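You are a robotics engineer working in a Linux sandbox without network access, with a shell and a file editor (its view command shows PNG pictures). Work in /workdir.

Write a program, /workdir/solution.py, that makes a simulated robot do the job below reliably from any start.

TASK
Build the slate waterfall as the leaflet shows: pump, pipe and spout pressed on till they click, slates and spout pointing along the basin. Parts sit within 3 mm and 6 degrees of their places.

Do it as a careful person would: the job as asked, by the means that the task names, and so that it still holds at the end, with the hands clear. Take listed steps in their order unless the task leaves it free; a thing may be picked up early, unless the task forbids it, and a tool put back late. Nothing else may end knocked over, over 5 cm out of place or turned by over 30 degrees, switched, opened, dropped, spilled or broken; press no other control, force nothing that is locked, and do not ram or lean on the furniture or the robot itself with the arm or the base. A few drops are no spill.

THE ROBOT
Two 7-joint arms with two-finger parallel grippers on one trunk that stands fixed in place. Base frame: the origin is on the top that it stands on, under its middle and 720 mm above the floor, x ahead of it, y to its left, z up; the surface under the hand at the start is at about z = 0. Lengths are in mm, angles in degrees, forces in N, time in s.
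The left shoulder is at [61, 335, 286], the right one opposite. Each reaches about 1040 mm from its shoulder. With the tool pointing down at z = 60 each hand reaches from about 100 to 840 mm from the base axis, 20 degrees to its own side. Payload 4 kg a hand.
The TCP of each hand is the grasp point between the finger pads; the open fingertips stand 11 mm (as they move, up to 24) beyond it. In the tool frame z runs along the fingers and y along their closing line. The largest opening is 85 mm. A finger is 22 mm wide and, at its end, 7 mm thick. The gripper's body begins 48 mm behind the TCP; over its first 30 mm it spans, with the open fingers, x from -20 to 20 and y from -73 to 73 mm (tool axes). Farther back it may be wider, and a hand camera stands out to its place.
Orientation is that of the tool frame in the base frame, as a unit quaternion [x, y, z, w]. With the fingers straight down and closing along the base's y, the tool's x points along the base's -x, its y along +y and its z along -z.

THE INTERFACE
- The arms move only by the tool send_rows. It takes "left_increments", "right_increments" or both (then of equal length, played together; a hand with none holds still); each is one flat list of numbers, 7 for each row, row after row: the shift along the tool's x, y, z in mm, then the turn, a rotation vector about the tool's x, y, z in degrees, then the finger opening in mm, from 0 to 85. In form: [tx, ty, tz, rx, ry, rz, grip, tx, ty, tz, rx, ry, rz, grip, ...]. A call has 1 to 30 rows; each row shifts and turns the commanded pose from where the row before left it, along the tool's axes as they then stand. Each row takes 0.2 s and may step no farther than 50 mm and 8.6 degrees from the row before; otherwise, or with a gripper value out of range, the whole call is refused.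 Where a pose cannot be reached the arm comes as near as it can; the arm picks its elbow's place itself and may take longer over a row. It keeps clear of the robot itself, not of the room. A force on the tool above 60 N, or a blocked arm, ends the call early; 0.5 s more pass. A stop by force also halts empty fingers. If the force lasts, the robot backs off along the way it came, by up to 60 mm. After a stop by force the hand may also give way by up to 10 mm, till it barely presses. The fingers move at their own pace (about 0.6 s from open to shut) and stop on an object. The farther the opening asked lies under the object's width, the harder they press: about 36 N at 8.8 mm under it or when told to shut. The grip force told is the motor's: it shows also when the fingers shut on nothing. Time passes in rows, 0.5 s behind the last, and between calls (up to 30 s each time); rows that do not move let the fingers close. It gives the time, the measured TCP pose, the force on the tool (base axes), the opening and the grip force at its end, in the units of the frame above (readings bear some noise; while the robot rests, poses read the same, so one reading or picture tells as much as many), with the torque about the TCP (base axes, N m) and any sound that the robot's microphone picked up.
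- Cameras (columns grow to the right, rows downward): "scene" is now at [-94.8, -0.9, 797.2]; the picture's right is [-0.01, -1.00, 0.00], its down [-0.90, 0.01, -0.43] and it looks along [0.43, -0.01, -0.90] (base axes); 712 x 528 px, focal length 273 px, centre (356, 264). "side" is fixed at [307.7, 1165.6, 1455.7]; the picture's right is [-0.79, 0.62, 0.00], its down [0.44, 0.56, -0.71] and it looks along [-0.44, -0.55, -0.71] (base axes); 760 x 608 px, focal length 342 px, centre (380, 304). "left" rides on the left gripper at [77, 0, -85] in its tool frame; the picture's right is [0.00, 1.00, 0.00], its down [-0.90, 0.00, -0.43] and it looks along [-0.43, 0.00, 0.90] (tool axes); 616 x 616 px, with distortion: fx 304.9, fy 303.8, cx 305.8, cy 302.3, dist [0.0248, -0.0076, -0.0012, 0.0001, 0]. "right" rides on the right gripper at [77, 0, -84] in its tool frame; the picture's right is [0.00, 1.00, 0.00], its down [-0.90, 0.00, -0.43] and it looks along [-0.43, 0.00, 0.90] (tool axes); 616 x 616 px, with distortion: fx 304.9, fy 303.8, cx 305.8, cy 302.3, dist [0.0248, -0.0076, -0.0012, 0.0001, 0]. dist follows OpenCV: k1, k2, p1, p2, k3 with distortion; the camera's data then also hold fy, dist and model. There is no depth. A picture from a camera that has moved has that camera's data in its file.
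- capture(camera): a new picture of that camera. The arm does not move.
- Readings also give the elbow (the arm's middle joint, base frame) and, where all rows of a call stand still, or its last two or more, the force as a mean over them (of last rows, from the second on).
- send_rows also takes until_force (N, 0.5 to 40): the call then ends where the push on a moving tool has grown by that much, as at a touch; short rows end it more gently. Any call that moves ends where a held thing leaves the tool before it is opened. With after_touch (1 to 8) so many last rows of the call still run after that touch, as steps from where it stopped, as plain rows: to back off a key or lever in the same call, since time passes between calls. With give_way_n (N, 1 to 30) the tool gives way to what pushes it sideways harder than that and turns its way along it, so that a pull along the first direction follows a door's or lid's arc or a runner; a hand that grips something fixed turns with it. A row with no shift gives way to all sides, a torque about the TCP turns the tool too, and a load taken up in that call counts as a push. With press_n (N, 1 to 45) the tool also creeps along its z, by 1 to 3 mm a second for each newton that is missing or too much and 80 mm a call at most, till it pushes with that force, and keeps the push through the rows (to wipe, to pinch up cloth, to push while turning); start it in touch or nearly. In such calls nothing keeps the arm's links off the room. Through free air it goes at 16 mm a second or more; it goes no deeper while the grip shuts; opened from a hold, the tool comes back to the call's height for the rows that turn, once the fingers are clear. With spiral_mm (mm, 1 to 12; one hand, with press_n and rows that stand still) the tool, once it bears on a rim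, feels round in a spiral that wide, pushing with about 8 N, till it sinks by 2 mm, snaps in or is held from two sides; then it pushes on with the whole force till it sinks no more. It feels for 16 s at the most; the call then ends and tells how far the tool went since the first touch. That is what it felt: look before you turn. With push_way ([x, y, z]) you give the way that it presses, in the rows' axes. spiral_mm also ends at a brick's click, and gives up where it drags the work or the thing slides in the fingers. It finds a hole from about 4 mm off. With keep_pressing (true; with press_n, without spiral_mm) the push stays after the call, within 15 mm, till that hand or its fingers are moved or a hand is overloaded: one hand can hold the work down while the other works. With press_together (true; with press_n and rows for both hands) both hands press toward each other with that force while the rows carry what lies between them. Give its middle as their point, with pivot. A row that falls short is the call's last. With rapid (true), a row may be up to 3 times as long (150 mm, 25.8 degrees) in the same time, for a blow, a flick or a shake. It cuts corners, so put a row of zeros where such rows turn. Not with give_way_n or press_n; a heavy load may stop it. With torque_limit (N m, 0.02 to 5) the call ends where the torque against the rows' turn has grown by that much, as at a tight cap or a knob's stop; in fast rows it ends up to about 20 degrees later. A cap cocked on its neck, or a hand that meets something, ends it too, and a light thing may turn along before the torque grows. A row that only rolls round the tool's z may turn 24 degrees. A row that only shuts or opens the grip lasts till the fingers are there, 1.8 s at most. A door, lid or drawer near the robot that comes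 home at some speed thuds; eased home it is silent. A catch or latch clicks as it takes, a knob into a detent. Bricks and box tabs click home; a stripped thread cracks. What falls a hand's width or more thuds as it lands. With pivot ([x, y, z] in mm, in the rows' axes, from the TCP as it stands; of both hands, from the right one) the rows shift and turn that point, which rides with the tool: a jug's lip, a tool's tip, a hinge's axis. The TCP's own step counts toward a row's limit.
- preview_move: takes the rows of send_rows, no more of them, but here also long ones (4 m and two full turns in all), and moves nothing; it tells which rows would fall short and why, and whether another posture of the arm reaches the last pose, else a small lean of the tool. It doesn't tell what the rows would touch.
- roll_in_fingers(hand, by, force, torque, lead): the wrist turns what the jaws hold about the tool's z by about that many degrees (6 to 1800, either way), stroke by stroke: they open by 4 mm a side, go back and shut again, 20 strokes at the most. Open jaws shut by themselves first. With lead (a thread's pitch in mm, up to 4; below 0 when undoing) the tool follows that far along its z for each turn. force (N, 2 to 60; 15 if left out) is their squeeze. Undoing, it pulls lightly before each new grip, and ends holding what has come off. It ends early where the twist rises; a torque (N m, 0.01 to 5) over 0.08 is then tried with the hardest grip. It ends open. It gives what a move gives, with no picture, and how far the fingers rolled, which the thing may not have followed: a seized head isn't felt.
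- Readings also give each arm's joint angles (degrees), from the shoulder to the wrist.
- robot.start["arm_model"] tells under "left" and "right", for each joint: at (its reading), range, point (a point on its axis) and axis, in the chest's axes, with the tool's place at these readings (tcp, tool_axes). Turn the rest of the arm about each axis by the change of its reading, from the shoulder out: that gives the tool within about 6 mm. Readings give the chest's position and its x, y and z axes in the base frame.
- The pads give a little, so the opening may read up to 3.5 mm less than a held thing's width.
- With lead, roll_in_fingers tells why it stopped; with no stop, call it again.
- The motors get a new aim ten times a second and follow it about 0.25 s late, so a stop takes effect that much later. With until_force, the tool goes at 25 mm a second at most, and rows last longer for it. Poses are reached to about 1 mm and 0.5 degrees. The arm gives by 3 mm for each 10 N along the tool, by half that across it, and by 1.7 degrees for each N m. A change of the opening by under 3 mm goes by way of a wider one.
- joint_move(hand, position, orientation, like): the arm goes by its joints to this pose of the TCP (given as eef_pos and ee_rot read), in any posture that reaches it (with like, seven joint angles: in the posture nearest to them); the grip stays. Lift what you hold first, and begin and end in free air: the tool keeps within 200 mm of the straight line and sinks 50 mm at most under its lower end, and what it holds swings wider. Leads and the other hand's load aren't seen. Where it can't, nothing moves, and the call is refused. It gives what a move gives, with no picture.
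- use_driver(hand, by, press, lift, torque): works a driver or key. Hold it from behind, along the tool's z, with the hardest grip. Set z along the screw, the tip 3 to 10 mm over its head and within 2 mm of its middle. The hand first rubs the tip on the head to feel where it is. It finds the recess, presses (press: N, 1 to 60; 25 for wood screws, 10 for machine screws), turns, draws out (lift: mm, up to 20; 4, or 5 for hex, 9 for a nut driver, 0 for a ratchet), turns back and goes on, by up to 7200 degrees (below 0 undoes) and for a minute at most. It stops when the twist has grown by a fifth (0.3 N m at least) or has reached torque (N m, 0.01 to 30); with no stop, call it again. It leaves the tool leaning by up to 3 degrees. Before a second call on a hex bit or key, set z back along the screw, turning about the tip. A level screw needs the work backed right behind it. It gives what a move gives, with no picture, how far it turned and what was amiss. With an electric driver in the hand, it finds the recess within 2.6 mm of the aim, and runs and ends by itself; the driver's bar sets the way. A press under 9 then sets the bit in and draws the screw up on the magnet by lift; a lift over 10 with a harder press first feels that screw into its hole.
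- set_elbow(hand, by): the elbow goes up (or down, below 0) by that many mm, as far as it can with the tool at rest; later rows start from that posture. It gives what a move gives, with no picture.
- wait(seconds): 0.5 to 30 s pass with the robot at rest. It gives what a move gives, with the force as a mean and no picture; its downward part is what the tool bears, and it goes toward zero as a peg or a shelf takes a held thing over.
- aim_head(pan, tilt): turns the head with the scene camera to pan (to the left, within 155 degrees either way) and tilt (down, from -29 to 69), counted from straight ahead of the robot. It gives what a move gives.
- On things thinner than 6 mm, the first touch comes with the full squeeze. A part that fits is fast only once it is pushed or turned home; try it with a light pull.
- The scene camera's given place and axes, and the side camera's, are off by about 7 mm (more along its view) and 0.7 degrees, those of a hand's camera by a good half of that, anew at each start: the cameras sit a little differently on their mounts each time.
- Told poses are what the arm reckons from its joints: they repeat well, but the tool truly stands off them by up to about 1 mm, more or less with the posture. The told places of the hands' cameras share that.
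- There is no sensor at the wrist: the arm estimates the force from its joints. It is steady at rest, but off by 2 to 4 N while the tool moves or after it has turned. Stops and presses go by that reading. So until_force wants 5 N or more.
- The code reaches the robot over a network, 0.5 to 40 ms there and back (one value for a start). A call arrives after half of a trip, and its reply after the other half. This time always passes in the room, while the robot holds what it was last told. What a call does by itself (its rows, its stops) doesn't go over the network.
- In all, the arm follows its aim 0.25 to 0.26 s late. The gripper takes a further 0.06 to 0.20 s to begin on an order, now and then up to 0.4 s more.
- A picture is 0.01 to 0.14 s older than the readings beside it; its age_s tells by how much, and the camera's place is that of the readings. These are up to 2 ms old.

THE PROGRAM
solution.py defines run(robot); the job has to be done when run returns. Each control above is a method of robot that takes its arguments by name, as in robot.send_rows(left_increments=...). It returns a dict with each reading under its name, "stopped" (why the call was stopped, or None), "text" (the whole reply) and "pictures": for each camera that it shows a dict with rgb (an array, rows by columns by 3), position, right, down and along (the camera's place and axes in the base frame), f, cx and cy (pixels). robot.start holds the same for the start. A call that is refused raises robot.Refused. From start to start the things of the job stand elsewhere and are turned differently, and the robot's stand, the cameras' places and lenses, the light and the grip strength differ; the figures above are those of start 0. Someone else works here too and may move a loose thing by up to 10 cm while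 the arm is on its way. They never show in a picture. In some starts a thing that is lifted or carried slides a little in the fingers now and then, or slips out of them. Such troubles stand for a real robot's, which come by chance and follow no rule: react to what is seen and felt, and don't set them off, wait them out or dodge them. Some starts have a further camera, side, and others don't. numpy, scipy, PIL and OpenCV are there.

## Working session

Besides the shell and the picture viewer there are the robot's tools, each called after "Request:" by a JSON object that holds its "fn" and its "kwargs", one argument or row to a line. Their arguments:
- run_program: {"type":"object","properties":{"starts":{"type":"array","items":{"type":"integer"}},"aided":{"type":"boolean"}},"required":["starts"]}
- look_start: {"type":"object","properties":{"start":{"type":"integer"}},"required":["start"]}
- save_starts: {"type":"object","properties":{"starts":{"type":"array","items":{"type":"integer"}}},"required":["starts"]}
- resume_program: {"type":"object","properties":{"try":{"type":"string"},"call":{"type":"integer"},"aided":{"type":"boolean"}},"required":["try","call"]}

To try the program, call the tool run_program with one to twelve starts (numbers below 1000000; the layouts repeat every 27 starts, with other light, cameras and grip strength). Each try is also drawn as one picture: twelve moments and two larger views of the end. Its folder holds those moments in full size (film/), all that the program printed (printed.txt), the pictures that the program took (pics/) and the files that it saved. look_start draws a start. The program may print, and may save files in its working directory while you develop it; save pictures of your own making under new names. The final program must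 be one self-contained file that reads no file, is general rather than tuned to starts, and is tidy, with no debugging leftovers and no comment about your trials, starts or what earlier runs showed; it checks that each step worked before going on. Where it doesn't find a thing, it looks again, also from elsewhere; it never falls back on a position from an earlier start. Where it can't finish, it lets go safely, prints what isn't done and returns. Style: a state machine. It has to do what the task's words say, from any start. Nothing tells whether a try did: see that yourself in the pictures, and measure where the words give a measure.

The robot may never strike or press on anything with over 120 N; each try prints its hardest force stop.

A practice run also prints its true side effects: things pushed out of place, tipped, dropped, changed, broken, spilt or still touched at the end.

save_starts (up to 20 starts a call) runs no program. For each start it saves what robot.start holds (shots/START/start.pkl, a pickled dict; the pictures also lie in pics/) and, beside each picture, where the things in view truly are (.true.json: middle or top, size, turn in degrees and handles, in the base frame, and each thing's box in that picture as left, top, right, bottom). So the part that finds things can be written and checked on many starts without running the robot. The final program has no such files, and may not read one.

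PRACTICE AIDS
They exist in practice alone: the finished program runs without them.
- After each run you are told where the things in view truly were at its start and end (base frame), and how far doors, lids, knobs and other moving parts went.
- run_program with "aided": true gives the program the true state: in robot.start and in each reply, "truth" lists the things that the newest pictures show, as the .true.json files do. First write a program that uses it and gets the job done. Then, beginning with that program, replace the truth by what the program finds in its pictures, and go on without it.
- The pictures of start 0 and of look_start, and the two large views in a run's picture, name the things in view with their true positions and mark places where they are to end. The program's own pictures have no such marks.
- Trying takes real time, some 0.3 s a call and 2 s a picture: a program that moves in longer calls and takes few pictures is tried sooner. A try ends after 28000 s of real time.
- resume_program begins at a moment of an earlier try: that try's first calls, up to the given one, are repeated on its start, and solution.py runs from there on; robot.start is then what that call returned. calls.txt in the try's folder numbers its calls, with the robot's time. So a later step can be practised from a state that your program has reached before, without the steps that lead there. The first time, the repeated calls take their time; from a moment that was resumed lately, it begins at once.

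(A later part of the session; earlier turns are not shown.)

```bash
cd /workdir; cat src/80_machine.py
```

```text
# ---------------------------------------------------------------- the job

HEAD_AIMS = ((0, 62), (-40, 55), (40, 55), (0, 45), (-80, 55), (80, 55))
NUDGES = ((0, 0), (1.1, 0), (-1.1, 0), (0, 1.1), (0, -1.1), (2.2, 0), (-2.2, 0))
TOUCH = 12.0                    # the push (N) at which a careful move ends
PRESSES = (25.0, 38.0)          # the pushes (N) tried on a part that has to click
MOST_SETBACKS = 12


class Builder:
    """The state machine. Each state is a method that returns the next state, or raises a Setback."""

    def __init__(self, robot):
        self.cell = Cell(robot)
        self.planner = Planner(self.cell)
        self.part = self.cell.basin     # the thing being worked on
        self.arm = self.cell.arms[0]
        self.basin_spot = None
        self.transfer = None
        self.aside = []                 # better places for the part, if it can't go straight to its seat
        self.goal = None
        self.clicks_before = 0          # the joints that were shut when the part began to go down

    def run(self, state=State.CLEAR_VIEW):
        while state is not State.DONE:
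            self.cell.margin = WIDE_MARGIN if self.part.setbacks < MOST_SETBACKS / 3 else NARROW_MARGIN
            try:
                state = getattr(self, state.name.lower())()
            except (Setback, self.cell.robot.Refused) as setback:
                print(f"{state.name}: {setback}")
                state = State.RECOVER

    # -- getting to know the bench

    def clear_view(self):
        """Draws the hands in, as far as that is safe in an unknown room."""
        for arm in self.cell.arms:
            arm.draw_in(310)
            arm.shy_from(UNKNOWN_ROOM)
            arm.raise_elbow()
        for arm in self.cell.arms:
            tucked = arm.waiting_posture(0, 220, 220)
            in_sight = length((arm.chain.places(tucked)[0] - arm.pose[:3, 3])[:2]) > 90
            if in_sight and not self.cell.follow_route(arm, tucked):
                arm.draw_in(230)
                self.cell.follow_route(arm, tucked)
            arm.rest = arm.joints
        return State.FIND_BENCH

    def find_bench(self):
        cell = self.cell
        for aim in (None, *HEAD_AIMS):
            if aim:
                cell.robot.aim_head(pan=aim[0], tilt=aim[1])
            view = cell.look()
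            board, score = find_board(view)
            if score > 0.35:
                # Of the board's two headings, the right one leaves the robot standing on the furniture, not in it.
                cell.board = min((board @ half for half in spins(2)),
                                 key=lambda pose: abs(Boxes(furniture(pose)).clearance(np.array([[0, 0, 100.0]]), 100, 200)))
                cell.doubt = 25.0
                cell.head.white = board_colour([view], cell.board)
                self.basin_spot = find_basin_spot(cell.basin, [view], cell.board)
                if self.basin_spot is not None:
                    return State.SURVEY
        raise Setback("the board with the basin is not in sight")

    def survey(self):
        """Calibrates the hand cameras on the basin, and looks where the parts are."""
        cell, views = self.cell, []
        points = carry(cell.board, SURVEY_POINTS)
        arms = [arm for arm in cell.arms if length(arm.chain.shoulder - self.basin_spot) < 850]
        if not arms:
            raise Setback("the basin is out of reach")
        levels = []
        for arm in arms:
            if len(arms) > 1:
                cell.make_room(cell.other(arm))
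            views += self.calibrate_camera(arm)
            levels.append(cell.basin.pose[2, 3])
            cell.board[2, 3] = np.mean(levels)
            for point in points:
                if arm is min(arms, key=lambda one: length(one.chain.shoulder - point)):
                    views += cell.views_of(point, 370, 1, arms=[arm])
        cell.board = max(fit_edges(BOARD_SHAPE, cell.board @ shift(x), views, (30, 20, 12, 6, 3, 2), cell.occluders(),
                                   spread=STANDING) for x in (0, -40, 40)).pose
        cell.doubt = 0.0
        doubtful = []
        for part in cell.kit:
            fit = cell.sighting(part, views)
            if fit.score > SURE:
                cell.note(part, fit.pose, views)
            else:
                doubtful.append(part)
        for part in doubtful:
            fit = cell.sighting(part, views)
            if not (fit.score > MAYBE and cell.inspect(part, carry(fit.pose, part.shape.middle))):
                cell.search(part, cell.board[:3, 3])
        cell.surveyed, self.arm = True, arms[-1]
        for arm in arms:
            cell.make_room(arm)
        return State.CHOOSE

    def calibrate_camera(self, arm):
        cell, views = self.cell, []
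        distance = (330, 280, 380)[cell.basin.setbacks % 3]
        while len(views) < 9 and (view := cell.look_at(arm, self.basin_spot, distance, views[-4:], 28, rolled=True)):
            views.append(view)
            if len(views) > 4:
                arm.mount.white = board_colour(views, cell.board)
                pose = calibrate(arm.mount, cell.basin, views[-6:], cell.board)
                if pose is not None:
                    cell.move_basin(pose)
                    return views
        raise Setback(f"the {arm.name} hand's pictures of the basin disagree")

    # -- taking a part

    def choose(self):
        cell = self.cell
        if cell.joint_open:
            return State.PRESS_AGAIN
        waiting = [part for part in cell.kit if not part.fitted]
        if not waiting:
            return State.REVIEW
        self.part = waiting[0]
        return State.LOCATE

    def locate(self):
        cell, part = self.cell, self.part
        point = cell.board[:3, 3].copy() if part.pose is None else part.middle
        if not cell.inspect(part, point):
            part.pose, cell.surveyed = None, False
            found = cell.search(part, point)
            cell.surveyed = True
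            if not found:
                part.setbacks += MOST_SETBACKS // 3
                raise Setback(f"the {part.name} is nowhere to be seen")
        return State.PLAN

    def plan(self):
        plan = self.planner.best_plan(self.part)
        if plan is None:
            raise Setback(f"the {self.part.name} can't be taken where it lies")
        self.part, self.transfer, self.aside = plan.part, plan.transfer, plan.places
        return plan.state

    def approach(self):
        """Brings the open fingers to the part, whose place is checked on the way; gives the pose they came from."""
        cell, part, transfer = self.cell, self.part, self.transfer
        arm = self.arm = transfer.arm
        arm.set_fingers(transfer.opening)
        if not cell.travel(arm, transfer.joints):
            raise Setback(f"there is no clear way to the {part.name}")
        fit = fit_edges(part.shape, transfer.lies, [cell.look(arm)], others=cell.occluders(part), spread=(2, 2, 0.7, 0.5, 0.5, 3))
        if fit.score < LIKELY:
            raise Setback(f"the {part.name} is no longer where it was")
        part.pose = fit.pose
        grasp = part.pose @ transfer.tool
        before = grasp @ shift(z=-back_off(part, transfer))
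        arm.slide(before)
        if arm.slide(grasp, 5, until_force=TOUCH)["stopped"]:
            arm.slide(grasp, 3, until_force=TOUCH)
        if gap(arm.pose, grasp)[0] > 4:
            self.back_out(before)
        return before

    def back_out(self, before):
        self.arm.set_fingers(self.transfer.opening)
        self.arm.slide(before, 10)
        self.part.failed_grasps.append(before)
        raise Setback(f"the fingers did not get to the {self.part.name}")

    def shove(self):
        before = self.approach()
        arm, back = self.arm, inverse(self.arm.aim) @ before
        arm.slide(self.aside[0] @ self.transfer.tool, 5, until_force=TOUCH)
        arm.slide(between(arm.aim, before, 3 / gap(arm.aim, before)[0]) @ back, 10)
        self.part.pose = self.aside[0]
        return self.count_detour()

    def drag(self):
        before = self.approach()
        arm, back = self.arm, inverse(self.arm.aim) @ before
        rise = (self.aside[0] - self.part.pose)[2, 3]
        arm.set_fingers(0)
        arm.slide(shift(z=HOP) @ arm.aim, 5)
        arm.slide(shift(z=HOP - rise) @ self.aside[0] @ self.transfer.tool, 5, until_force=TOUCH)
        arm.slide(shift(z=rise - HOP - 2) @ arm.aim, 3, until_force=TOUCH)
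        arm.set_fingers(self.transfer.opening)
        arm.slide(arm.aim @ back, 10)
        self.part.pose = self.aside[0]
        return self.count_detour()

    def pick(self):
        before = self.approach()
        cell, part, arm = self.cell, self.part, self.arm
        arm.set_fingers(0)
        if abs(arm.width - self.transfer.width + 1) > 4:
            self.back_out(before)
        hold = inverse(self.transfer.tool)
        hold[[0, 2], 3] += (inverse(arm.pose) @ part.pose @ self.transfer.tool)[[0, 2], 3]
        arm.load, arm.hold, arm.held_width = part, Fit(1, hold), arm.width
        seat = cell.basin.pose @ part.seat
        at_seat = length((part.pose - seat)[:2, 3]) < 30
        lay = part.pose
        if at_seat and part.clicks:     # a quick pull would open the joint below it too
            arm.slide(shift(z=8) @ arm.pose, 0.4)
        arm.slide(shift(z=max(LIFT, at_seat * (seat[2, 3] + part.hover - lay[2, 3]))) @ arm.pose, 10)
        cell.look(arm)
        if arm.hold.score < MAYBE or gap(arm.hold.pose, hold)[0] > 6:
            arm.slide(arm.holding_at(shift(z=-2) @ lay), 4, until_force=TOUCH)
            self.let_go()
            raise Setback(f"the {part.name} did not sit well in the fingers")
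        return State.SET_DOWN if self.aside else State.CARRY

    # -- fitting it

    def bring_over(self, goals, height):
        """Takes the load to that height over the handiest of the goals; tells whether that could be done."""
        cell, arm = self.cell, self.arm
        if not goals:
            return False
        grip = Grip(inverse(arm.hold.pose), arm.width, 0.0, True)
        (joints,), (costs,) = place_options(cell.space(arm), arm.load, goals, height, [grip], grace=2)
        for index in np.argsort(costs + np.abs(joints - arm.joints).max(axis=1) / 400)[:3]:
            self.goal = goals[index]
            if np.isfinite(costs[index]) and cell.travel(arm, joints[index]):
                return True
        return False

    def carry(self):
        if self.arm.hold.score > MAYBE and self.bring_over(self.cell.seats(self.part), self.part.hover):
            return State.AIM
        return State.SET_DOWN

    def aim(self):
        """Measures where the part has to go, with the same camera and turn of the hand as the part itself."""
        cell, part = self.cell, self.part
        seat = inverse(cell.basin.pose) @ self.goal
        views = cell.peek(self.arm, carry(cell.basin.pose, part.mouth))
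        if not cell.track_basin(views):
            return State.FIND_BASIN
        self.goal = cell.basin.pose @ seat
        if part.guide is not None:
            mouth = carry(cell.basin.pose, part.mouth)
            fit = fit_edges(part.guide.shape, part.guide.pose, views, (5, 3, 2, 2), cell.occluders(part.guide), shift(*mouth),
                            (1.5, 1.5, 1, 0.5, 0.5, 0.3))
            if fit.score < MAYBE:
                raise Setback(f"the {part.guide.name} does not show in its place")
            self.goal = shift(*carry(fit.pose @ inverse(part.guide.pose), mouth) - mouth) @ self.goal
        return State.LOWER

    def check_hold(self, touched=False):
        self.cell.look(self.arm, touched)
        if self.arm.hold.score < MAYBE:
            self.withdraw("does not show in the fingers")

    def withdraw(self, reason):
        """Raises the load clear of its guide, and gives this attempt up."""
        self.arm.slide(shift(z=max(0, self.goal[2, 3] + self.part.hover - self.part.pose[2, 3])) @ self.arm.pose, 8)
        raise Setback(f"the {self.part.name} {reason}")

    def height_left(self):
        """How far the highest corner of the load is over where it has to end, by a new picture."""
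        self.check_hold(touched=True)
        corners = self.part.shape.corners
        return (carry(self.part.pose, corners) - carry(self.goal, corners))[:, 2].max()

    def steer(self, pose, pace, **options):
        """Moves the load straight to the pose, however it now sits in the fingers."""
        arm, target = self.arm, self.arm.holding_at(pose)
        if not self.cell.space(arm).allows_slide(target):
            self.withdraw("has turned too far in the fingers")
        if "blocked" in str(arm.slide(target, pace, **options)["stopped"]):
            self.withdraw("can't be lowered, as the arm is blocked")

    def lower(self):
        """Lowers the part to its seat; where it is caught, it is raised a little and tried a hair to the side."""
        part, arm = self.part, self.arm
        across = turn(Z_AXIS, heading(arm.pose[:3, 1]) - 90)
        self.steer(shift(z=part.hover) @ self.goal, 15)
        self.clicks_before = self.cell.clicks
        if part.hover > part.entry + 25:
            self.steer(shift(z=part.entry + 12) @ self.goal, 5, until_force=TOUCH)
        self.check_hold()
        clear = part.entry + 4
        for nudge in NUDGES:
            goal = shift(*carry(across, (*nudge, 0))) @ self.goal
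            self.steer(shift(z=clear) @ goal, 6)
            for height in [part.entry - 6] * bool(part.threads and clear > part.entry) + [-2.5]:
                self.steer(shift(z=height) @ goal, 5 if part.threads else 3, until_force=TOUCH)
                left = 0.0 if self.clicked() else self.height_left()
                if left > max(height + 3, min(part.entry / 2, 5.5)):
                    break
            else:
                return State.PRESS if part.clicks else State.RELEASE
            clear = left + 4
            arm.slide(shift(z=5) @ arm.pose, 5)
        return self.withdraw("does not go down to its seat")

    def clicked(self):
        return self.part.clicks and self.cell.clicks > self.clicks_before

    def press(self):
        for force in PRESSES:
            if not self.clicked():
                self.arm.push_down(force)
        return State.RELEASE if self.clicked() else self.withdraw("does not click")

    def let_go(self):
        arm, part = self.arm, self.arm.load
        grip = Grip(inverse(arm.hold.pose), arm.width, 0.0, True)
        arm.load = None
        arm.set_fingers(grip.width + RELEASE)
        arm.slide(arm.pose @ shift(z=-back_off(part, grip)), 12)

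    def release(self):
        self.let_go()
        return State.VERIFY

    def seen_in_place(self, part, views):
        """Whether the pictures show the part on its seat; if they show it near there, its pose is noted."""
        cell = self.cell
        seat = cell.basin.pose @ part.seat
        angles = range(-18, 19, 6) if len(part.twins) == 1 else (0,)
        fit = max(fit_edges(part.shape, seat @ turn(Z_AXIS, angle), views, (8, 5, 3, 2), cell.occluders(part), seat,
                            (3, 3, 3, 2, 2, 10)) for angle in angles)
        if fit.score < (LIKELY + SURE) / 2:
            return False
        part.pose = fit.pose
        distance, angle = part.misplacement(fit.pose, seat)
        return distance < 2.8 and angle < 4.5

    def verify(self):
        """Looks from two sides whether the part is on its seat, and from two more if it does not seem to be."""
        cell, part, views = self.cell, self.part, []
        point = carry(cell.basin.pose @ part.seat, part.shape.middle)
        for count in (2, 4):
            views = cell.views_of(point, 165 + part.shape.radius, count, slant=20, arms=[self.arm], earlier=views)
            if not cell.track_basin(views):
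                return State.FIND_BASIN
            cell.align_on_basin(views)
            part.fitted = self.seen_in_place(part, views)
            if part.fitted:
                return State.CHOOSE
        print(f"the {part.name} is not on its seat")
        return self.count_detour()

    # -- when it does not go straight

    def put_on_board(self):
        """Stands the load on a free spot of the board."""
        cell, arm, part = self.cell, self.arm, self.arm.load
        choices = self.aside, self.planner.free_places(part), self.planner.free_places(part, part.sides)
        if not any(self.bring_over(places, LIFT) for places in choices):
            raise Setback(f"there is no place to put the {part.name} down")
        cell.look(arm)
        arm.slide(arm.holding_at(shift(z=15) @ self.goal), 10)
        arm.slide(arm.holding_at(shift(z=-2.5) @ self.goal), 3, until_force=TOUCH)
        self.let_go()

    def set_down(self):
        self.put_on_board()
        return self.count_detour()

    def count_detour(self):
        self.part.setbacks += 1
        return State.CHOOSE if self.part.setbacks < MOST_SETBACKS else State.WIND_UP

    def find_basin(self):
        """Looks from higher up where the basin has got to."""
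        cell, arm = self.cell, self.arm
        above = shift(z=max(0, cell.board[2, 3] + PIPE_TOP + 45 - arm.pose[2, 3])) @ arm.aim
        if cell.space(arm).allows_slide(above):
            arm.slide(above, 10, until_force=TOUCH)
        cell.surveyed = False
        views = cell.views_of(cell.basin.middle, 340, 2) or [cell.look(arm)]
        cell.surveyed = True
        cell.track_basin(views, find_rim(views, cell.basin.pose))
        raise Setback("the basin was not where it had been")

    def press_again(self):
        """Presses on the top of the column of parts that click, with shut fingers."""
        cell, arm = self.cell, self.arm
        self.part = [part for part in cell.kit if part.fitted and part.clicks][-1]
        top = carry(self.part.pose, (0, 0, self.part.shape.corners[:, 2].max()))
        tools = np.array([shift(*top) @ spin @ turn(Y_AXIS, lean) @ TOOL_DOWN @ shift(9 * np.sign(lean), 0, -fingertip(0))
                          for lean in (0, -15, 15, -30, 30, -45, 45) for spin in spins(8)])
        arm.set_fingers(0)
        joints, strain = cell.space(arm).reach(np.stack([shift(z=30) @ tools, tools], axis=1), arm.balls())
        best, clicks = np.argmin(strain + 10 * tools[:, 2, 2] + np.abs(joints - arm.joints).max(axis=1) / 100), arm.clicks
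        if np.isfinite(strain[best]) and cell.travel(arm, joints[best]):
            arm.slide(tools[best], 4, until_force=TOUCH)
            arm.push_down(PRESSES[-1])
            arm.slide(shift(z=30) @ tools[best], 10)
        if arm.clicks <= clicks:
            self.part.setbacks += MOST_SETBACKS // 3
            raise Setback(f"the {self.part.name} does not click again")
        return State.CHOOSE

    def recover(self):
        cell, part, arm = self.cell, self.part, self.arm
        part.setbacks += 1
        if part.setbacks >= MOST_SETBACKS:
            return State.WIND_UP
        if part is cell.basin:
            return State.CLEAR_VIEW
        if arm.load is not None:
            cell.look(arm, touched=True)
            return State.SET_DOWN if self.aside or part.setbacks % 2 == 0 else State.CARRY
        space, back = cell.space(arm), arm.pose @ shift(z=-LIFT)
        if space.hand_room([arm.pose], arm.balls())[0] < 5 and space.allows_slide(back):
            arm.slide(back, 10, until_force=TOUCH)
        if part.fitted:
            return State.CHOOSE
        if part.pose is None:
            return State.VERIFY
        part.pose = cell.on_floor(part, part.pose)
        return State.VERIFY if length((part.pose - cell.basin.pose @ part.seat)[:2, 3]) < 10 else State.CHOOSE

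    # -- the end

    def review(self):
        """A last look at all that can still be seen. What is amiss and has nothing on top of it is taken up again."""
        cell = self.cell
        views = cell.views_of(carry(cell.basin.pose, (-15, 0, 110)), 280, 3, slant=25, arms=[self.arm])
        if not cell.track_basin(views):
            return State.FIND_BASIN
        cell.align_on_basin(views)
        amiss = [part for part in cell.kit if part.seat[2, 3] + part.entry > LEDGE + 1 and not self.seen_in_place(part, views)]
        for part in amiss:
            if part.clicks or not part.threads:
                self.part, part.fitted = part, False
                part.setbacks += MOST_SETBACKS // 3
                return State.VERIFY if part.setbacks < MOST_SETBACKS else State.WIND_UP
        for part in amiss:
            part.fitted = False
        return State.WIND_UP

    def unload(self):
        """Puts the load on the board or, failing that, on whatever is under it."""
        try:
            self.put_on_board()
        finally:
            if self.arm.load is not None:
                self.arm.slide(self.arm.holding_at(self.cell.on_floor(self.arm.load, self.arm.load.pose)), 4, until_force=TOUCH)
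                self.let_go()

    def wind_up(self):
        """Lets go of what is held, clears the hands and tells what is not done."""
        cell = self.cell
        steps = [self.unload] * (self.arm.load is not None)
        steps += [lambda arm=arm: cell.park(arm) for arm in cell.arms]
        for step in steps:
            try:
                step()
            except (Setback, cell.robot.Refused) as setback:
                print(setback)
        missing = [part.name for part in cell.kit if not part.fitted] + ["a joint that has not clicked"] * cell.joint_open
        print(f"Not done: {', '.join(missing)}." if missing else "The waterfall is built.")
        return State.DONE


def run(robot):
    Builder(robot).run()
```

```bash
cd /workdir; cat src/70_cell.py; cat src/37_find.py
```

```text
# ---------------------------------------------------------------- the robot at the bench

LINE_OF_SIGHT = unit((-0.08, 0, 1))     # through the middle of what the fingers leave of the picture, in the tool frame
VIEWING_TURNS = np.array([side @ turn(Y_AXIS, lean) @ roll @ TOOL_DOWN for lean in (0, 22, 40, 55)
                          for side in spins(8 if lean else 1) for roll in spins(8)])
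WAITING_WAYS = ((115, 290, 310), (85, 290, 310), (55, 290, 310), (0, 220, 220), (-20, 230, 220))
WIDE_MARGIN, NARROW_MARGIN = 14.0, 5.0
SURVEY_POINTS = [(x, -40, 0) for x in (-130, -380, 130, 390)]
SEARCH_POINTS = [(x, y, 0) for y in (-220, 60) for x in (-420, -210, 0, 210, 420)]


class Cell:
    """Both arms, the cameras, and what is known of the things around them."""

    def __init__(self, robot):
        self.robot, self.readings = robot, dict(robot.start)
        self.arms = [Arm(name, robot, self.readings) for name in HANDS]
        self.head = Mount()
        self.basin, self.kit = make_basin(), make_kit()
        self.board = None
        self.doubt = 0.0                # how far off the board's pose may be
        self.surveyed = False           # whether all that stands on the bench is known
        self.margin = WIDE_MARGIN       # how far a route keeps from everything

    # -- what is where

    @property
    def clicks(self):
        return sum(arm.clicks for arm in self.arms)

    @property
    def joint_open(self):
        """Whether fewer joints were heard to close than the fitted parts have."""
        return self.clicks < sum(part.clicks for part in self.kit if part.fitted)

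    def other(self, arm):
        return self.arms[1 - self.arms.index(arm)]

    def arms_for(self, point):
        """The arms whose cameras are calibrated: empty hands first, then the one nearer to the point."""
        return sorted((arm for arm in self.arms if arm.mount.calibrated),
                      key=lambda arm: (arm.load is not None, length(arm.chain.shoulder - point)))

    def things(self, *without):
        """The basin and the parts whose places are known, but for those in a hand."""
        without += tuple(arm.load for arm in self.arms)
        return [part for part in (self.basin, *self.kit) if part.pose is not None and part not in without]

    def obstacles(self, *without):
        return [box for part in self.things(*without) for box in part.obstacles()]

    def occluders(self, *without):
        return [(part.shape, part.pose) for part in self.things(*without)] + [(RACK_SHAPE, self.board)]

    def space(self, arm, *without):
        boxes = self.obstacles(*without) + (UNKNOWN_ROOM if self.board is None else furniture(self.board, self.doubt))
        if self.board is not None and not self.surveyed:
            boxes.append((self.board, (-465, -230, 0), (465, 160, 145), self.doubt))
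        return Space(arm, [TRUNK] + self.other(arm).body(), boxes)

    def room_at(self, point, *without):
        """How far the point is from the known things."""
        return Boxes([TRUNK] + self.obstacles(*without)).clearance(point[None], 0)

    def floor_under(self, points):
        """The height of whatever a loose part at each of the points would be lying on."""
        boxes = [(self.board, *box) for box in SUPPORTS] + self.obstacles(*(part for part in self.kit if not part.fitted))
        return np.maximum(top_of(boxes, points), self.board[2, 3] + BOARD[0][2])

    def on_floor(self, part, pose):
        """The pose, raised or lowered till the part's lowest corner is on the floor."""
        return shift(z=self.floor_under(carry(pose, part.shape.middle)) - carry(pose, part.shape.corners)[:, 2].min()) @ pose

    def ground(self):
        """A grid of points over the bench."""
        xs, ys = np.meshgrid(np.arange(-480, 541, GROUND_STEP), np.arange(-380, 191, GROUND_STEP))
        points = carry(self.board, np.stack([xs, ys, 0 * xs], axis=-1))
        points[..., 2] = self.floor_under(points)
        return points

    def seats(self, part):
        return [self.basin.pose @ part.seat @ twin for twin in part.twins]

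    def move_basin(self, pose):
        """Notes a new pose of the basin, and of all that is fitted to it."""
        for part in (self.basin, *self.kit):
            if part.fitted:
                part.pose = pose @ part.seat

    # -- moving

    def follow_route(self, arm, joints, margin=None):
        """Takes the arm to a posture by a clear route; tells whether there was one."""
        arm.refusals = []
        while len(arm.refusals) < 12 and (route := self.space(arm).route(joints, arm.balls(), margin or self.margin)):
            try:
                for posture in route:
                    before = arm.joints
                    if arm.swing_to(posture)["stopped"]:
                        arm.stops += [arm.joints, (before + posture) / 2]
                        arm.swing_to(before)
                        raise Setback(f"the {arm.name} arm was stopped on its way")
                return True
            except self.robot.Refused:
                arm.refusals.append((arm.joints + posture) / 2)
        return False

    def park(self, arm):
        if not (arm.resting or self.follow_route(arm, arm.rest) or self.follow_route(arm, arm.rest, NARROW_MARGIN)):
            raise Setback(f"the {arm.name} arm has no clear way back")

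    def travel(self, arm, joints):
        self.park(self.other(arm))
        return self.follow_route(arm, joints)

    def make_room(self, arm):
        """Lets the arm wait swung outward, as far as there is room for that."""
        postures = np.array([arm.waiting_posture(*way) for way in WAITING_WAYS] + [arm.rest])
        arm.rest = postures[np.argmax(np.minimum(self.space(arm).room(postures, arm.balls()), 15))]

    # -- looking

    def look(self, arm=None, touched=False):
        """A picture from a hand, or else from the head, with the robot and its loads left out."""
        view = View(self.robot.capture(camera="scene")["pictures"]["scene"], self.head) if arm is None else arm.picture()
        if arm is not None and arm.load is not None:
            arm.hold = fit_held(arm.load, arm.hold, view.told @ inverse(arm.camera), view, self.occluders(), touched)
            arm.load.pose = arm.pose @ arm.hold.pose
            view.cover([carry(arm.load.pose, corners) for corners, _ in arm.load.shape.solids])
        view.cover([piece for one in self.arms for piece in one.solids()])
        return view

    def look_at(self, arm, point, distance, earlier=(), slant=0.0, rolled=False):
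        """A picture of the point from about that far and that slant, and from another side than the earlier ones."""
        farther = np.repeat([1.0, 1.35, 1.9], len(VIEWING_TURNS))
        tools = np.tile(VIEWING_TURNS, (3, 1, 1))
        sights = tools[:, :3, :3] @ LINE_OF_SIGHT
        eyes = point - distance * farther[:, None] * sights
        tools[:, :3, 3] = eyes - tools[:, :3, :3] @ arm.camera[:3, 3]
        costs = ((np.degrees(np.arccos(-sights[:, 2])) - slant) / 22) ** 2 + 4 * (farther - 1)
        for view in earlier:
            costs += 4 * np.clip(1 - length(sights - unit(point - view.eye)) / 0.5, 0, 1)
            costs += 4 * rolled * np.clip(tools[:, :3, 1] @ view.pose[:3, 0], 0, 1)
        for part in self.things():
            into = inverse(part.pose)
            if length(part.middle - point) > 15:
                costs += 4 * part.shape.hides(carry(into, eyes), carry(into, point), 8)
        space, balls = self.space(arm), arm.balls()
        free = space.hand_room(tools, balls) > 22
        joints, strain = space.reach(tools[free, None], balls)
        costs = costs[free] + strain + np.abs(joints - arm.joints).max(axis=1) / 70
        for index in np.argsort(costs)[:5]:
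            if np.isfinite(costs[index]) and self.travel(arm, joints[index]):
                return self.look(arm)
        return None

    def views_of(self, point, distance, count, slant=0.0, arms=None, earlier=()):
        """That many pictures of the point: the earlier ones, and more by the first of the arms that can take them."""
        views = list(earlier)
        for arm in arms or self.arms_for(point):
            while len(views) < count and (view := self.look_at(arm, point, distance, views, slant)):
                views.append(view)
        return views

    def peek(self, arm, point):
        """Pictures of the point past the load, from side steps of the hand as far apart as will do."""
        here, start, view = arm.aim, arm.joints, self.look(arm)
        steps = np.vstack([ring(radius, 0, sides=12) for radius in (15, 30, 45, 60, 80)])
        space, balls = self.space(arm), arm.balls()
        good = view.shows(view.project(point + ring(9, 0, sides=8) - steps[:, None]), 40).all(axis=1)
        for share in (0.33, 0.66, 1):
            joints, reached = arm.chain.solve([shift(*step * share) @ here for step in steps], [start] * len(steps))
            good &= reached & (space.room(joints, balls) > 5)
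        for shape, pose in self.occluders():
            good &= ~shape.hides(carry(inverse(pose), view.eye + steps), carry(inverse(pose), point + 2 * Z_AXIS))
        steps = np.vstack([steps[good], np.zeros(3)])
        baselines = length(np.cross(steps[:, None] - steps, unit(point - view.eye)))
        efforts = np.r_[length(steps[:-1]), 150]
        merits = 3 * np.minimum(baselines, 60) - efforts - efforts[:, None]
        views = [view]
        for index in set(np.unravel_index(np.argmax(merits), merits.shape)):
            if steps[index].any():
                arm.slide(shift(*steps[index]) @ here, 15)
                views.append(self.look(arm))
        return views

    # -- finding

    def plausibility(self, part):
        """Rates poses of a loose part: it neither floats nor sinks into something, and mostly it stands upright."""
        solid = Boxes([(self.board, np.add(low, (0, 0, -100)), high) for low, high in SUPPORTS])
        anything = Boxes(furniture(self.board) + self.obstacles(part))

        def rate(pose):
            points = carry(pose, part.shape.points[part.shape.sharp])
            amiss = max(-solid.clearance(points, 0), anything.clearance(points, 0), 3) - 3
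            upright = np.interp(tilt(pose), (0, 0.3, 90), (1, 0.95, 0.9))
            return np.exp(-(amiss / 10) ** 2) * upright * (self.room_at(carry(pose, part.shape.middle), part) > 2)
        return rate

    def sighting(self, part, views, near=(), away_from=()):
        """The likeliest place of the part in the pictures."""
        others, plausible, best = self.occluders(part), self.plausibility(part), Fit(0.0, None)
        spots = [spot for spot in likely_spots(part.shape, views, self.ground())[:20]
                 if self.room_at(spot, part) > 0 and all(length(spot - point) > 50 for point in away_from)] if views else []
        for spot in [*near, *spots[:6]] if views else ():
            best = max(best, identify(part, views, spot, self.floor_under(spot), others, plausible))
            if best.score > SURE:
                break
        return best

    def note(self, part, pose, views):
        """Notes where the pictures show the part. If it is all but level and all but on the floor, it stands on it."""
        shape = part.shape
        if part.reversible and tilt(pose) > 90:
            pose = pose @ about(shape.middle, turn(X_AXIS, 180))
        level = levelled(pose, shape.middle)
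        standing = self.on_floor(part, level)
        if tilt(pose) < 3 and gap(level, standing)[0] < 6:
            pose = fit_edges(shape, standing, views, (4, 3, 2), self.occluders(part), spread=STANDING).pose
        part.pose = pose

    def inspect(self, part, point):
        """Looks for the part from close by the point; tells whether it was found."""
        for _ in range(3):
            views = self.views_of(point, 135 + 1.3 * part.shape.radius, 2, slant=22)
            fit = self.sighting(part, views, near=[point])
            if fit.score < MAYBE:
                break
            before, point = point, carry(fit.pose, part.shape.middle)
            if fit.score > LIKELY and length(point - before) < 45:
                self.note(part, fit.pose, views)
                return True
        return False

    def search(self, part, around):
        """Looks all over the bench, beginning around a point; tells whether the part was found."""
        def by_distance(points):
            return sorted(carry(self.board, points), key=lambda point: length(point - around))

        mistaken = []
        for point in [around] + by_distance(SURVEY_POINTS) + by_distance(SEARCH_POINTS):
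            fit = self.sighting(part, self.views_of(point, 330, 1), away_from=mistaken)
            if fit.score > (MAYBE + LIKELY) / 2:
                mistaken.append(carry(fit.pose, part.shape.middle))
                if self.inspect(part, mistaken[-1]):
                    return True
        return False

    def track_basin(self, views, guess=None):
        """Brings the basin's pose up to date; tells whether the pictures show it about where it was, or at the guess."""
        def fit_from(pose, reaches):
            return fit_edges(self.basin.shape, pose, views, reaches, self.occluders(self.basin),
                             spread=(30, 30, 1, 0.01, 0.01, 30))

        guess = self.basin.pose if guess is None else guess
        fit = fit_from(guess, (9, 6, 4, 2, 2))
        if fit.score < SURE:
            fit = max(fit, *(fit_from(guess @ shift(*step), (20, 12, 6, 4, 2, 2)) for step in ring(9, 0, sides=6)))
        if fit.score > LIKELY:
            self.move_basin(fit.pose)
        return fit.score > LIKELY

    def align_on_basin(self, views):
        """Takes out of each picture's place the small error of the posture that it was taken in."""
        basin = self.basin
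        for view in views:
            fit = fit_edges(basin.shape, basin.pose, [view], (5, 3, 2, 2), self.occluders(basin),
                            spread=(1.5, 1.5, 1, 0.1, 0.1, 0.3))
            if fit.score > SURE:
                view.told = basin.pose @ inverse(fit.pose) @ view.told


# ---------------------------------------------------------------- finding things

GROUND_STEP = 5
UNSEEN = 0.35                   # what a hidden piece of an outline counts for, between a wrong one (0) and a right one (1)
UPRIGHT_TURNS = spins(36)
ANY_TURNS = tuple(spin @ swing(up, Z_AXIS) for up in sphere_points(40) for spin in spins(10))


def find_board(view):
    """The board's pose, but for a half turn, from a picture of the whole bench; and how plainly it shows."""
    step, half = 5.0, 170
    origin = view.on_level(view.centre, 0)[0]
    xs, ys = np.meshgrid(*[np.arange(-half, half + 1) * step] * 2)
    pixels = view.project(origin + np.stack([xs, ys, 0 * xs], axis=-1))
    light = cv2.GaussianBlur(sample(view.log_colours() @ np.float32([0, 2.5, -1.5]), pixels), (0, 0), 1.3)
    light[~view.shows(pixels)] = np.nan
    best = 0.0, None
    for angle in np.arange(-90, 90, 1.5):
        turned = cv2.warpAffine(light, cv2.getRotationMatrix2D((half, half), angle, 1), light.shape, borderValue=np.nan)
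        slopes = np.nan_to_num(np.gradient(turned))
        squares = slopes * slopes
        along_y, along_x = np.tanh(slopes / 0.08) * (squares / (squares.sum(axis=0) + 1e-6)) ** 2
        for level in range(-170, 171, 10):
            scale = view.eye[2] / (view.eye[2] - level)
            a, b = (round(size * scale / step) for size in BOARD[1][:2])
            sides, ends = cv2.blur(along_y, (2 * a + 1, 1))[:, a:-a], cv2.blur(along_x, (1, 2 * b + 1))[b:-b]
            scores = (sides[:-2 * b] - sides[2 * b:]) / 3 + (ends[:, :-2 * a] - ends[:, 2 * a:]) / 6
            _, score, _, (column, row) = cv2.minMaxLoc(scores)
            if score > best[0]:
                middle = origin + carry(turn(Z_AXIS, angle), step * np.array([column + a - half, row + b - half, 0]))
                best = score, shift(*(view.eye + (middle - view.eye) / scale)) @ turn(Z_AXIS, angle)
    return best[1], best[0]


def find_rim(views, around):
    """The pose near the given one at which the pictures best show the basin's rim."""
    step, half = 2, 130
    xs, ys = np.meshgrid(*[np.arange(-half, half + 1) * step] * 2)
    pattern = np.full((81, 111), -0.5, np.float32)
    pattern[4:-4, 4:-4], pattern[7:-7, 7:-7] = 1, 0
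    fits = []
    for turned in (around @ turn(Z_AXIS, angle) for angle in range(-60, 61, 2)):
        points = carry(turned, np.stack([xs, ys, 0 * xs + RIM], axis=-1))
        share = np.mean([sample(view.share("basin"), view.project(points)) for view in views], axis=0, dtype=np.float32)
        _, score, _, corner = cv2.minMaxLoc(cv2.matchTemplate(share, pattern, cv2.TM_CCORR))
        fits.append(Fit(score, turned @ shift(*step * (np.add(corner, (55, 40)) - half))))
    return max(fits).pose


def board_colour(views, board):
    """How the pictures render the bare board: the yellower half of its top, with stray colours left out."""
    spots = carry(board, np.array(grid(range(-400, 341, 10), range(-120, 121, 10), (0,), 0))[:, :3])
    logs = []
    for view in views:
        pixels = view.project(spots)
        logs.append(sample(view.log_colours(), pixels[None])[0][view.shows(pixels)])
    logs = np.vstack(logs)
    tones = (logs @ TO_TONES)[:, :2]
    chosen = tones.sum(axis=1) >= np.median(tones.sum(axis=1))
    for _ in range(3):
        distance = length(tones - np.median(tones[chosen], axis=0))
        chosen = distance <= max(0.07, distance.min())
    return np.median(logs[chosen], axis=0)


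def likely_spots(shape, views, ground):
    """The points over the ground (a grid) where the pictures show a patch of the shape's colour and size, the best first."""
    colour = "leaf" if "leaf" in shape.colours else shape.colours[0]
    points = ground + Z_AXIS * min(np.ptp(shape.corners[:, 2]) / 2, 40)
    total, weight = 0.0, 1e-7
    for view in views:
        pixels = view.project(points)
        nearness = view.shows(pixels) / length(points - view.eye) ** 2
        total += nearness * sample(view.share(colour), pixels) / 255
        weight += nearness
    size = np.median(np.ptp(shape.corners, axis=0)) / GROUND_STEP
    patch = ndimage.white_tophat(total / weight, int(2.5 * size))
    patch = ndimage.gaussian_filter(patch, size / 3) - 0.7 * ndimage.gaussian_filter(patch, size)
    peaks = (patch == ndimage.maximum_filter(patch, int(size) + 7)) & (patch > 0.03)
    return points[peaks][np.argsort(-patch[peaks])]


class Silhouettes:
    """Compares many poses of a shape at once with the patches of its colours in the pictures."""

    def __init__(self, shape, views):
        self.shape, self.views, self.maps = shape, views, []
        colours, self.layers = np.unique(shape.colours, return_inverse=True)
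        self.centres = np.array([corners.mean(axis=0) for corners, _ in shape.solids])
        for view in views:
            maps = np.array([cv2.GaussianBlur(np.minimum(view.share(colour) / np.float32(190), 1), (0, 0), 1.0)
                             for colour in colours])
            maps[:, view.blocked > 0] = maps[:, [0, -1]] = maps[:, :, [0, -1]] = np.nan
            self.maps.append(maps)

    def outline(self, view, poses):
        eyes = np.einsum("nji,nj->ni", poses[:, :3, :3], view.eye - poses[:, :3, 3])
        sights = ((eyes - self.shape.middle) @ SIGHT_LINES.T).argmax(axis=1)
        return [table[sights] for table in self.shape.outlines]

    @staticmethod
    def pixels(view, poses, points):
        """Rows and columns of points given in the shape's frame, a set of them for each pose."""
        relative = inverse(view.pose) @ poses
        local = points.reshape(len(poses), -1, 3) @ relative[:, :3, :3].transpose(0, 2, 1) + relative[:, None, :3, 3]
        pixels = view.pixels(local.reshape(points.shape)).round().astype(int)
        return pixels[..., 1].clip(0, view.height - 1), pixels[..., 0].clip(0, view.width - 1)

    def score(self, poses):
        """How well the shape's colours fill its outline, and nothing beyond it."""
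        total = np.zeros(len(poses))
        for view, maps in zip(self.views, self.maps):
            points, across, solids = self.outline(view, poses)
            probes = np.stack([points - 2 * across, (points + self.centres[solids]) / 2, points + 3 * across], axis=1)
            shares = maps[(self.layers[solids][:, None], *self.pixels(view, poses, probes))]
            total += np.nan_to_num([0.5, 0.5, -1] @ shares, nan=UNSEEN).mean(axis=1)
        return total / len(self.views)

    def improve(self, poses, reach, ground, level):
        """Draws the outlines toward the borders of the patches within reach (mm), and the shape toward the ground."""
        steps, lever = np.linspace(-reach, reach, 8), self.shape.radius
        stiffness = np.tile(np.diag([0.3, 0.3, 0.3, 1e9 if level else 0.3, 1e9 if level else 0.3, 0.3]), (len(poses), 1, 1))
        up = np.c_[poses[:, 2, :3], np.zeros((len(poses), 3))][..., None]
        lowest = (poses[:, 2, :3] @ self.shape.corners.T).min(axis=1) + poses[:, 2, 3]
        stiffness += 0.5 * up @ up.transpose(0, 2, 1)
        pull = 0.5 * up * (ground - lowest)[:, None, None]
        for view, maps in zip(self.views, self.maps):
            points, across, solids = self.outline(view, poses)
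            probes = points[:, :, None] + steps[:, None] * across[:, :, None]
            shares = maps[(self.layers[solids][..., None], *self.pixels(view, poses, probes))]
            drops = np.nan_to_num(-np.diff(shares)).clip(0, 1) ** 2
            jacobian = np.concatenate([across, np.cross(points - self.shape.middle, across) / lever], axis=2)
            stiffness += jacobian.transpose(0, 2, 1) @ (jacobian * drops.sum(axis=2, keepdims=True))
            pull += jacobian.transpose(0, 2, 1) @ (drops @ (steps[1:] + steps[:-1])[:, None] / 2)
        step = np.linalg.solve(stiffness, pull)[..., 0]
        return poses @ placed(Rotation.from_rotvec(step[:, 3:] / lever).as_matrix(), self.shape.middle,
                              self.shape.middle + step[:, :3])


def placed(rotations, point, targets):
    """Poses with these rotations that put the point at the targets."""
    poses = np.tile(np.eye(4), (len(rotations), 1, 1))
    poses[:, :3, :3], poses[:, :3, 3] = rotations, targets - rotations @ point
    return poses


def search_poses(silhouettes, spot, floor, level):
    """Likely poses of a shape that shows at the spot and rests at the floor's height, the best first."""
    shape, eye = silhouettes.shape, silhouettes.views[0].eye
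    rotations = np.array(UPRIGHT_TURNS if level else UPRIGHT_TURNS + ANY_TURNS)[:, :3, :3]
    heights = floor + (rotations[:, 2] @ (shape.middle - shape.corners).T).max(axis=1)
    poses = placed(rotations, shape.middle, eye + (spot - eye) * (heights[:, None] - eye[2]) / (spot[2] - eye[2]))
    for reach, survivors in zip(np.geomspace(10 + shape.radius / 4, 4, 9), (400, 150, 90, 60, 40, 30, 30, 30, 30)):
        poses = silhouettes.improve(poses, reach, floor, level)
        poses = poses[np.argsort(-silhouettes.score(poses))[:survivors]]
    return poses[silhouettes.score(poses) > UNSEEN + 0.03]


def clearest(views, spot, radius):
    """The three pictures, at most, that show the room around the spot best."""
    shown = np.array([view.shows(view.project(spot + 0.7 * radius * SIGHT_LINES)).mean() for view in views])
    merit = (shown > 0.4) * shown ** 3 / [length(view.eye - spot) for view in views]
    return [views[i] for i in np.argsort(-merit)[:3] if merit[i] > 0.4 * merit.max()]


def identify(part, views, spot, floor, others=(), plausible=lambda pose: 1.0):
    """The best fit of the part near the spot; its score also tells how well the part's colours fill it."""
    def fit_from(pose):
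        fit = fit_edges(shape, pose, views, (8, 6, 4, 3, 2), others, spread=LEVEL if tilt(pose) < 0.1 else FREE)
        fit.score *= np.sqrt(np.clip(silhouettes.score(fit.pose[None])[0], 0, 1)) * plausible(fit.pose)
        return fit

    shape, nothing = part.shape, Fit(0.0, shift(*spot))
    views = clearest(views, spot, shape.radius)
    if not views:
        return nothing
    silhouettes = Silhouettes(shape, views)
    distinct = list(search_poses(silhouettes, spot, floor, True)[:1])
    for pose in () if part.fitted else search_poses(silhouettes, spot, floor, False):
        if all(part.misplacement(pose, other)[1] > 12 for other in distinct):
            distinct.append(pose)
    unmoved = [part.pose] if part.pose is not None and length(part.middle - spot) < shape.radius else []
    best = max(map(fit_from, distinct[:4] + unmoved), default=nothing)
    if best.score < 0.2:
        return best
    flips = [turn(Z_AXIS, 180), turn(X_AXIS, 180), turn(Y_AXIS, 180), turn(X_AXIS, 90)][:1 if part.fitted else 4]
    best = max(best, *(fit_from(best.pose @ about(shape.middle, flip)) for flip in flips))
    if not part.fitted and tilt(best.pose) < 15:
        level = levelled(best.pose, shape.middle)
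        best = max(best, fit_from(level), fit_from(level @ turn(X_AXIS, 0.2)))
    return best


def find_basin_spot(basin, views, board):
    """The point over the board at which the pictures most likely show the basin, or None."""
    xs, ys = np.meshgrid(np.arange(-400, 401, GROUND_STEP), np.arange(-300, 191, GROUND_STEP))
    spots = likely_spots(basin.shape, views, carry(board, np.stack([xs, ys, 0 * xs], axis=-1)))
    return next(iter(spots[(np.abs(carry(inverse(board), spots)[:, :2]) < (340, 100)).all(axis=1)]), None)


def sight_basin(basin, views, board):
    """The best fit of the basin in any one of the pictures. The board may be higher or lower than it seemed."""
    best = Fit(0.0, None)
    for level in (shift(z=rise) @ board for rise in (0, 35, -35, 70, -70)):
        if best.score < SURE and (spot := find_basin_spot(basin, views, level)) is not None:
            best = max(best, *(identify(basin, [view], spot, level[2, 3]) for view in views))
    return best


def calibrate(mount, basin, views, board):
    """Sets the mount from pictures of the basin from several sides. Gives the basin's pose, or None if they disagree."""
    mount.error, mount.calibrated = np.eye(4), False
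    best = sight_basin(basin, views, board)
    if best.score < LIKELY:
        return None
    fits = [max(fit_edges(basin.shape, best.pose @ shift(*step), [view], (14, 9, 6, 4, 3, 2), spread=LEVEL)
                for step in ring(7, 0, sides=4)) for view in views]
    for _ in range(3):
        good = [(view, fit.pose) for view, fit in zip(views, fits) if fit.score > max(LIKELY, 0.75 * max(fits).score)]
        if len(good) < 3:
            return None
        pose, misfit = align_mount(mount, basin.shape, *zip(*good))
        fits = [fit_edges(basin.shape, pose, [view], (3, 2, 2), spread=(30, 30, 30, 1, 1, 30)) for view in views]
    mount.calibrated = len(good) > 3 and misfit < 1.6
    for view in views:
        view.cover()
    return pose if mount.calibrated else None
```

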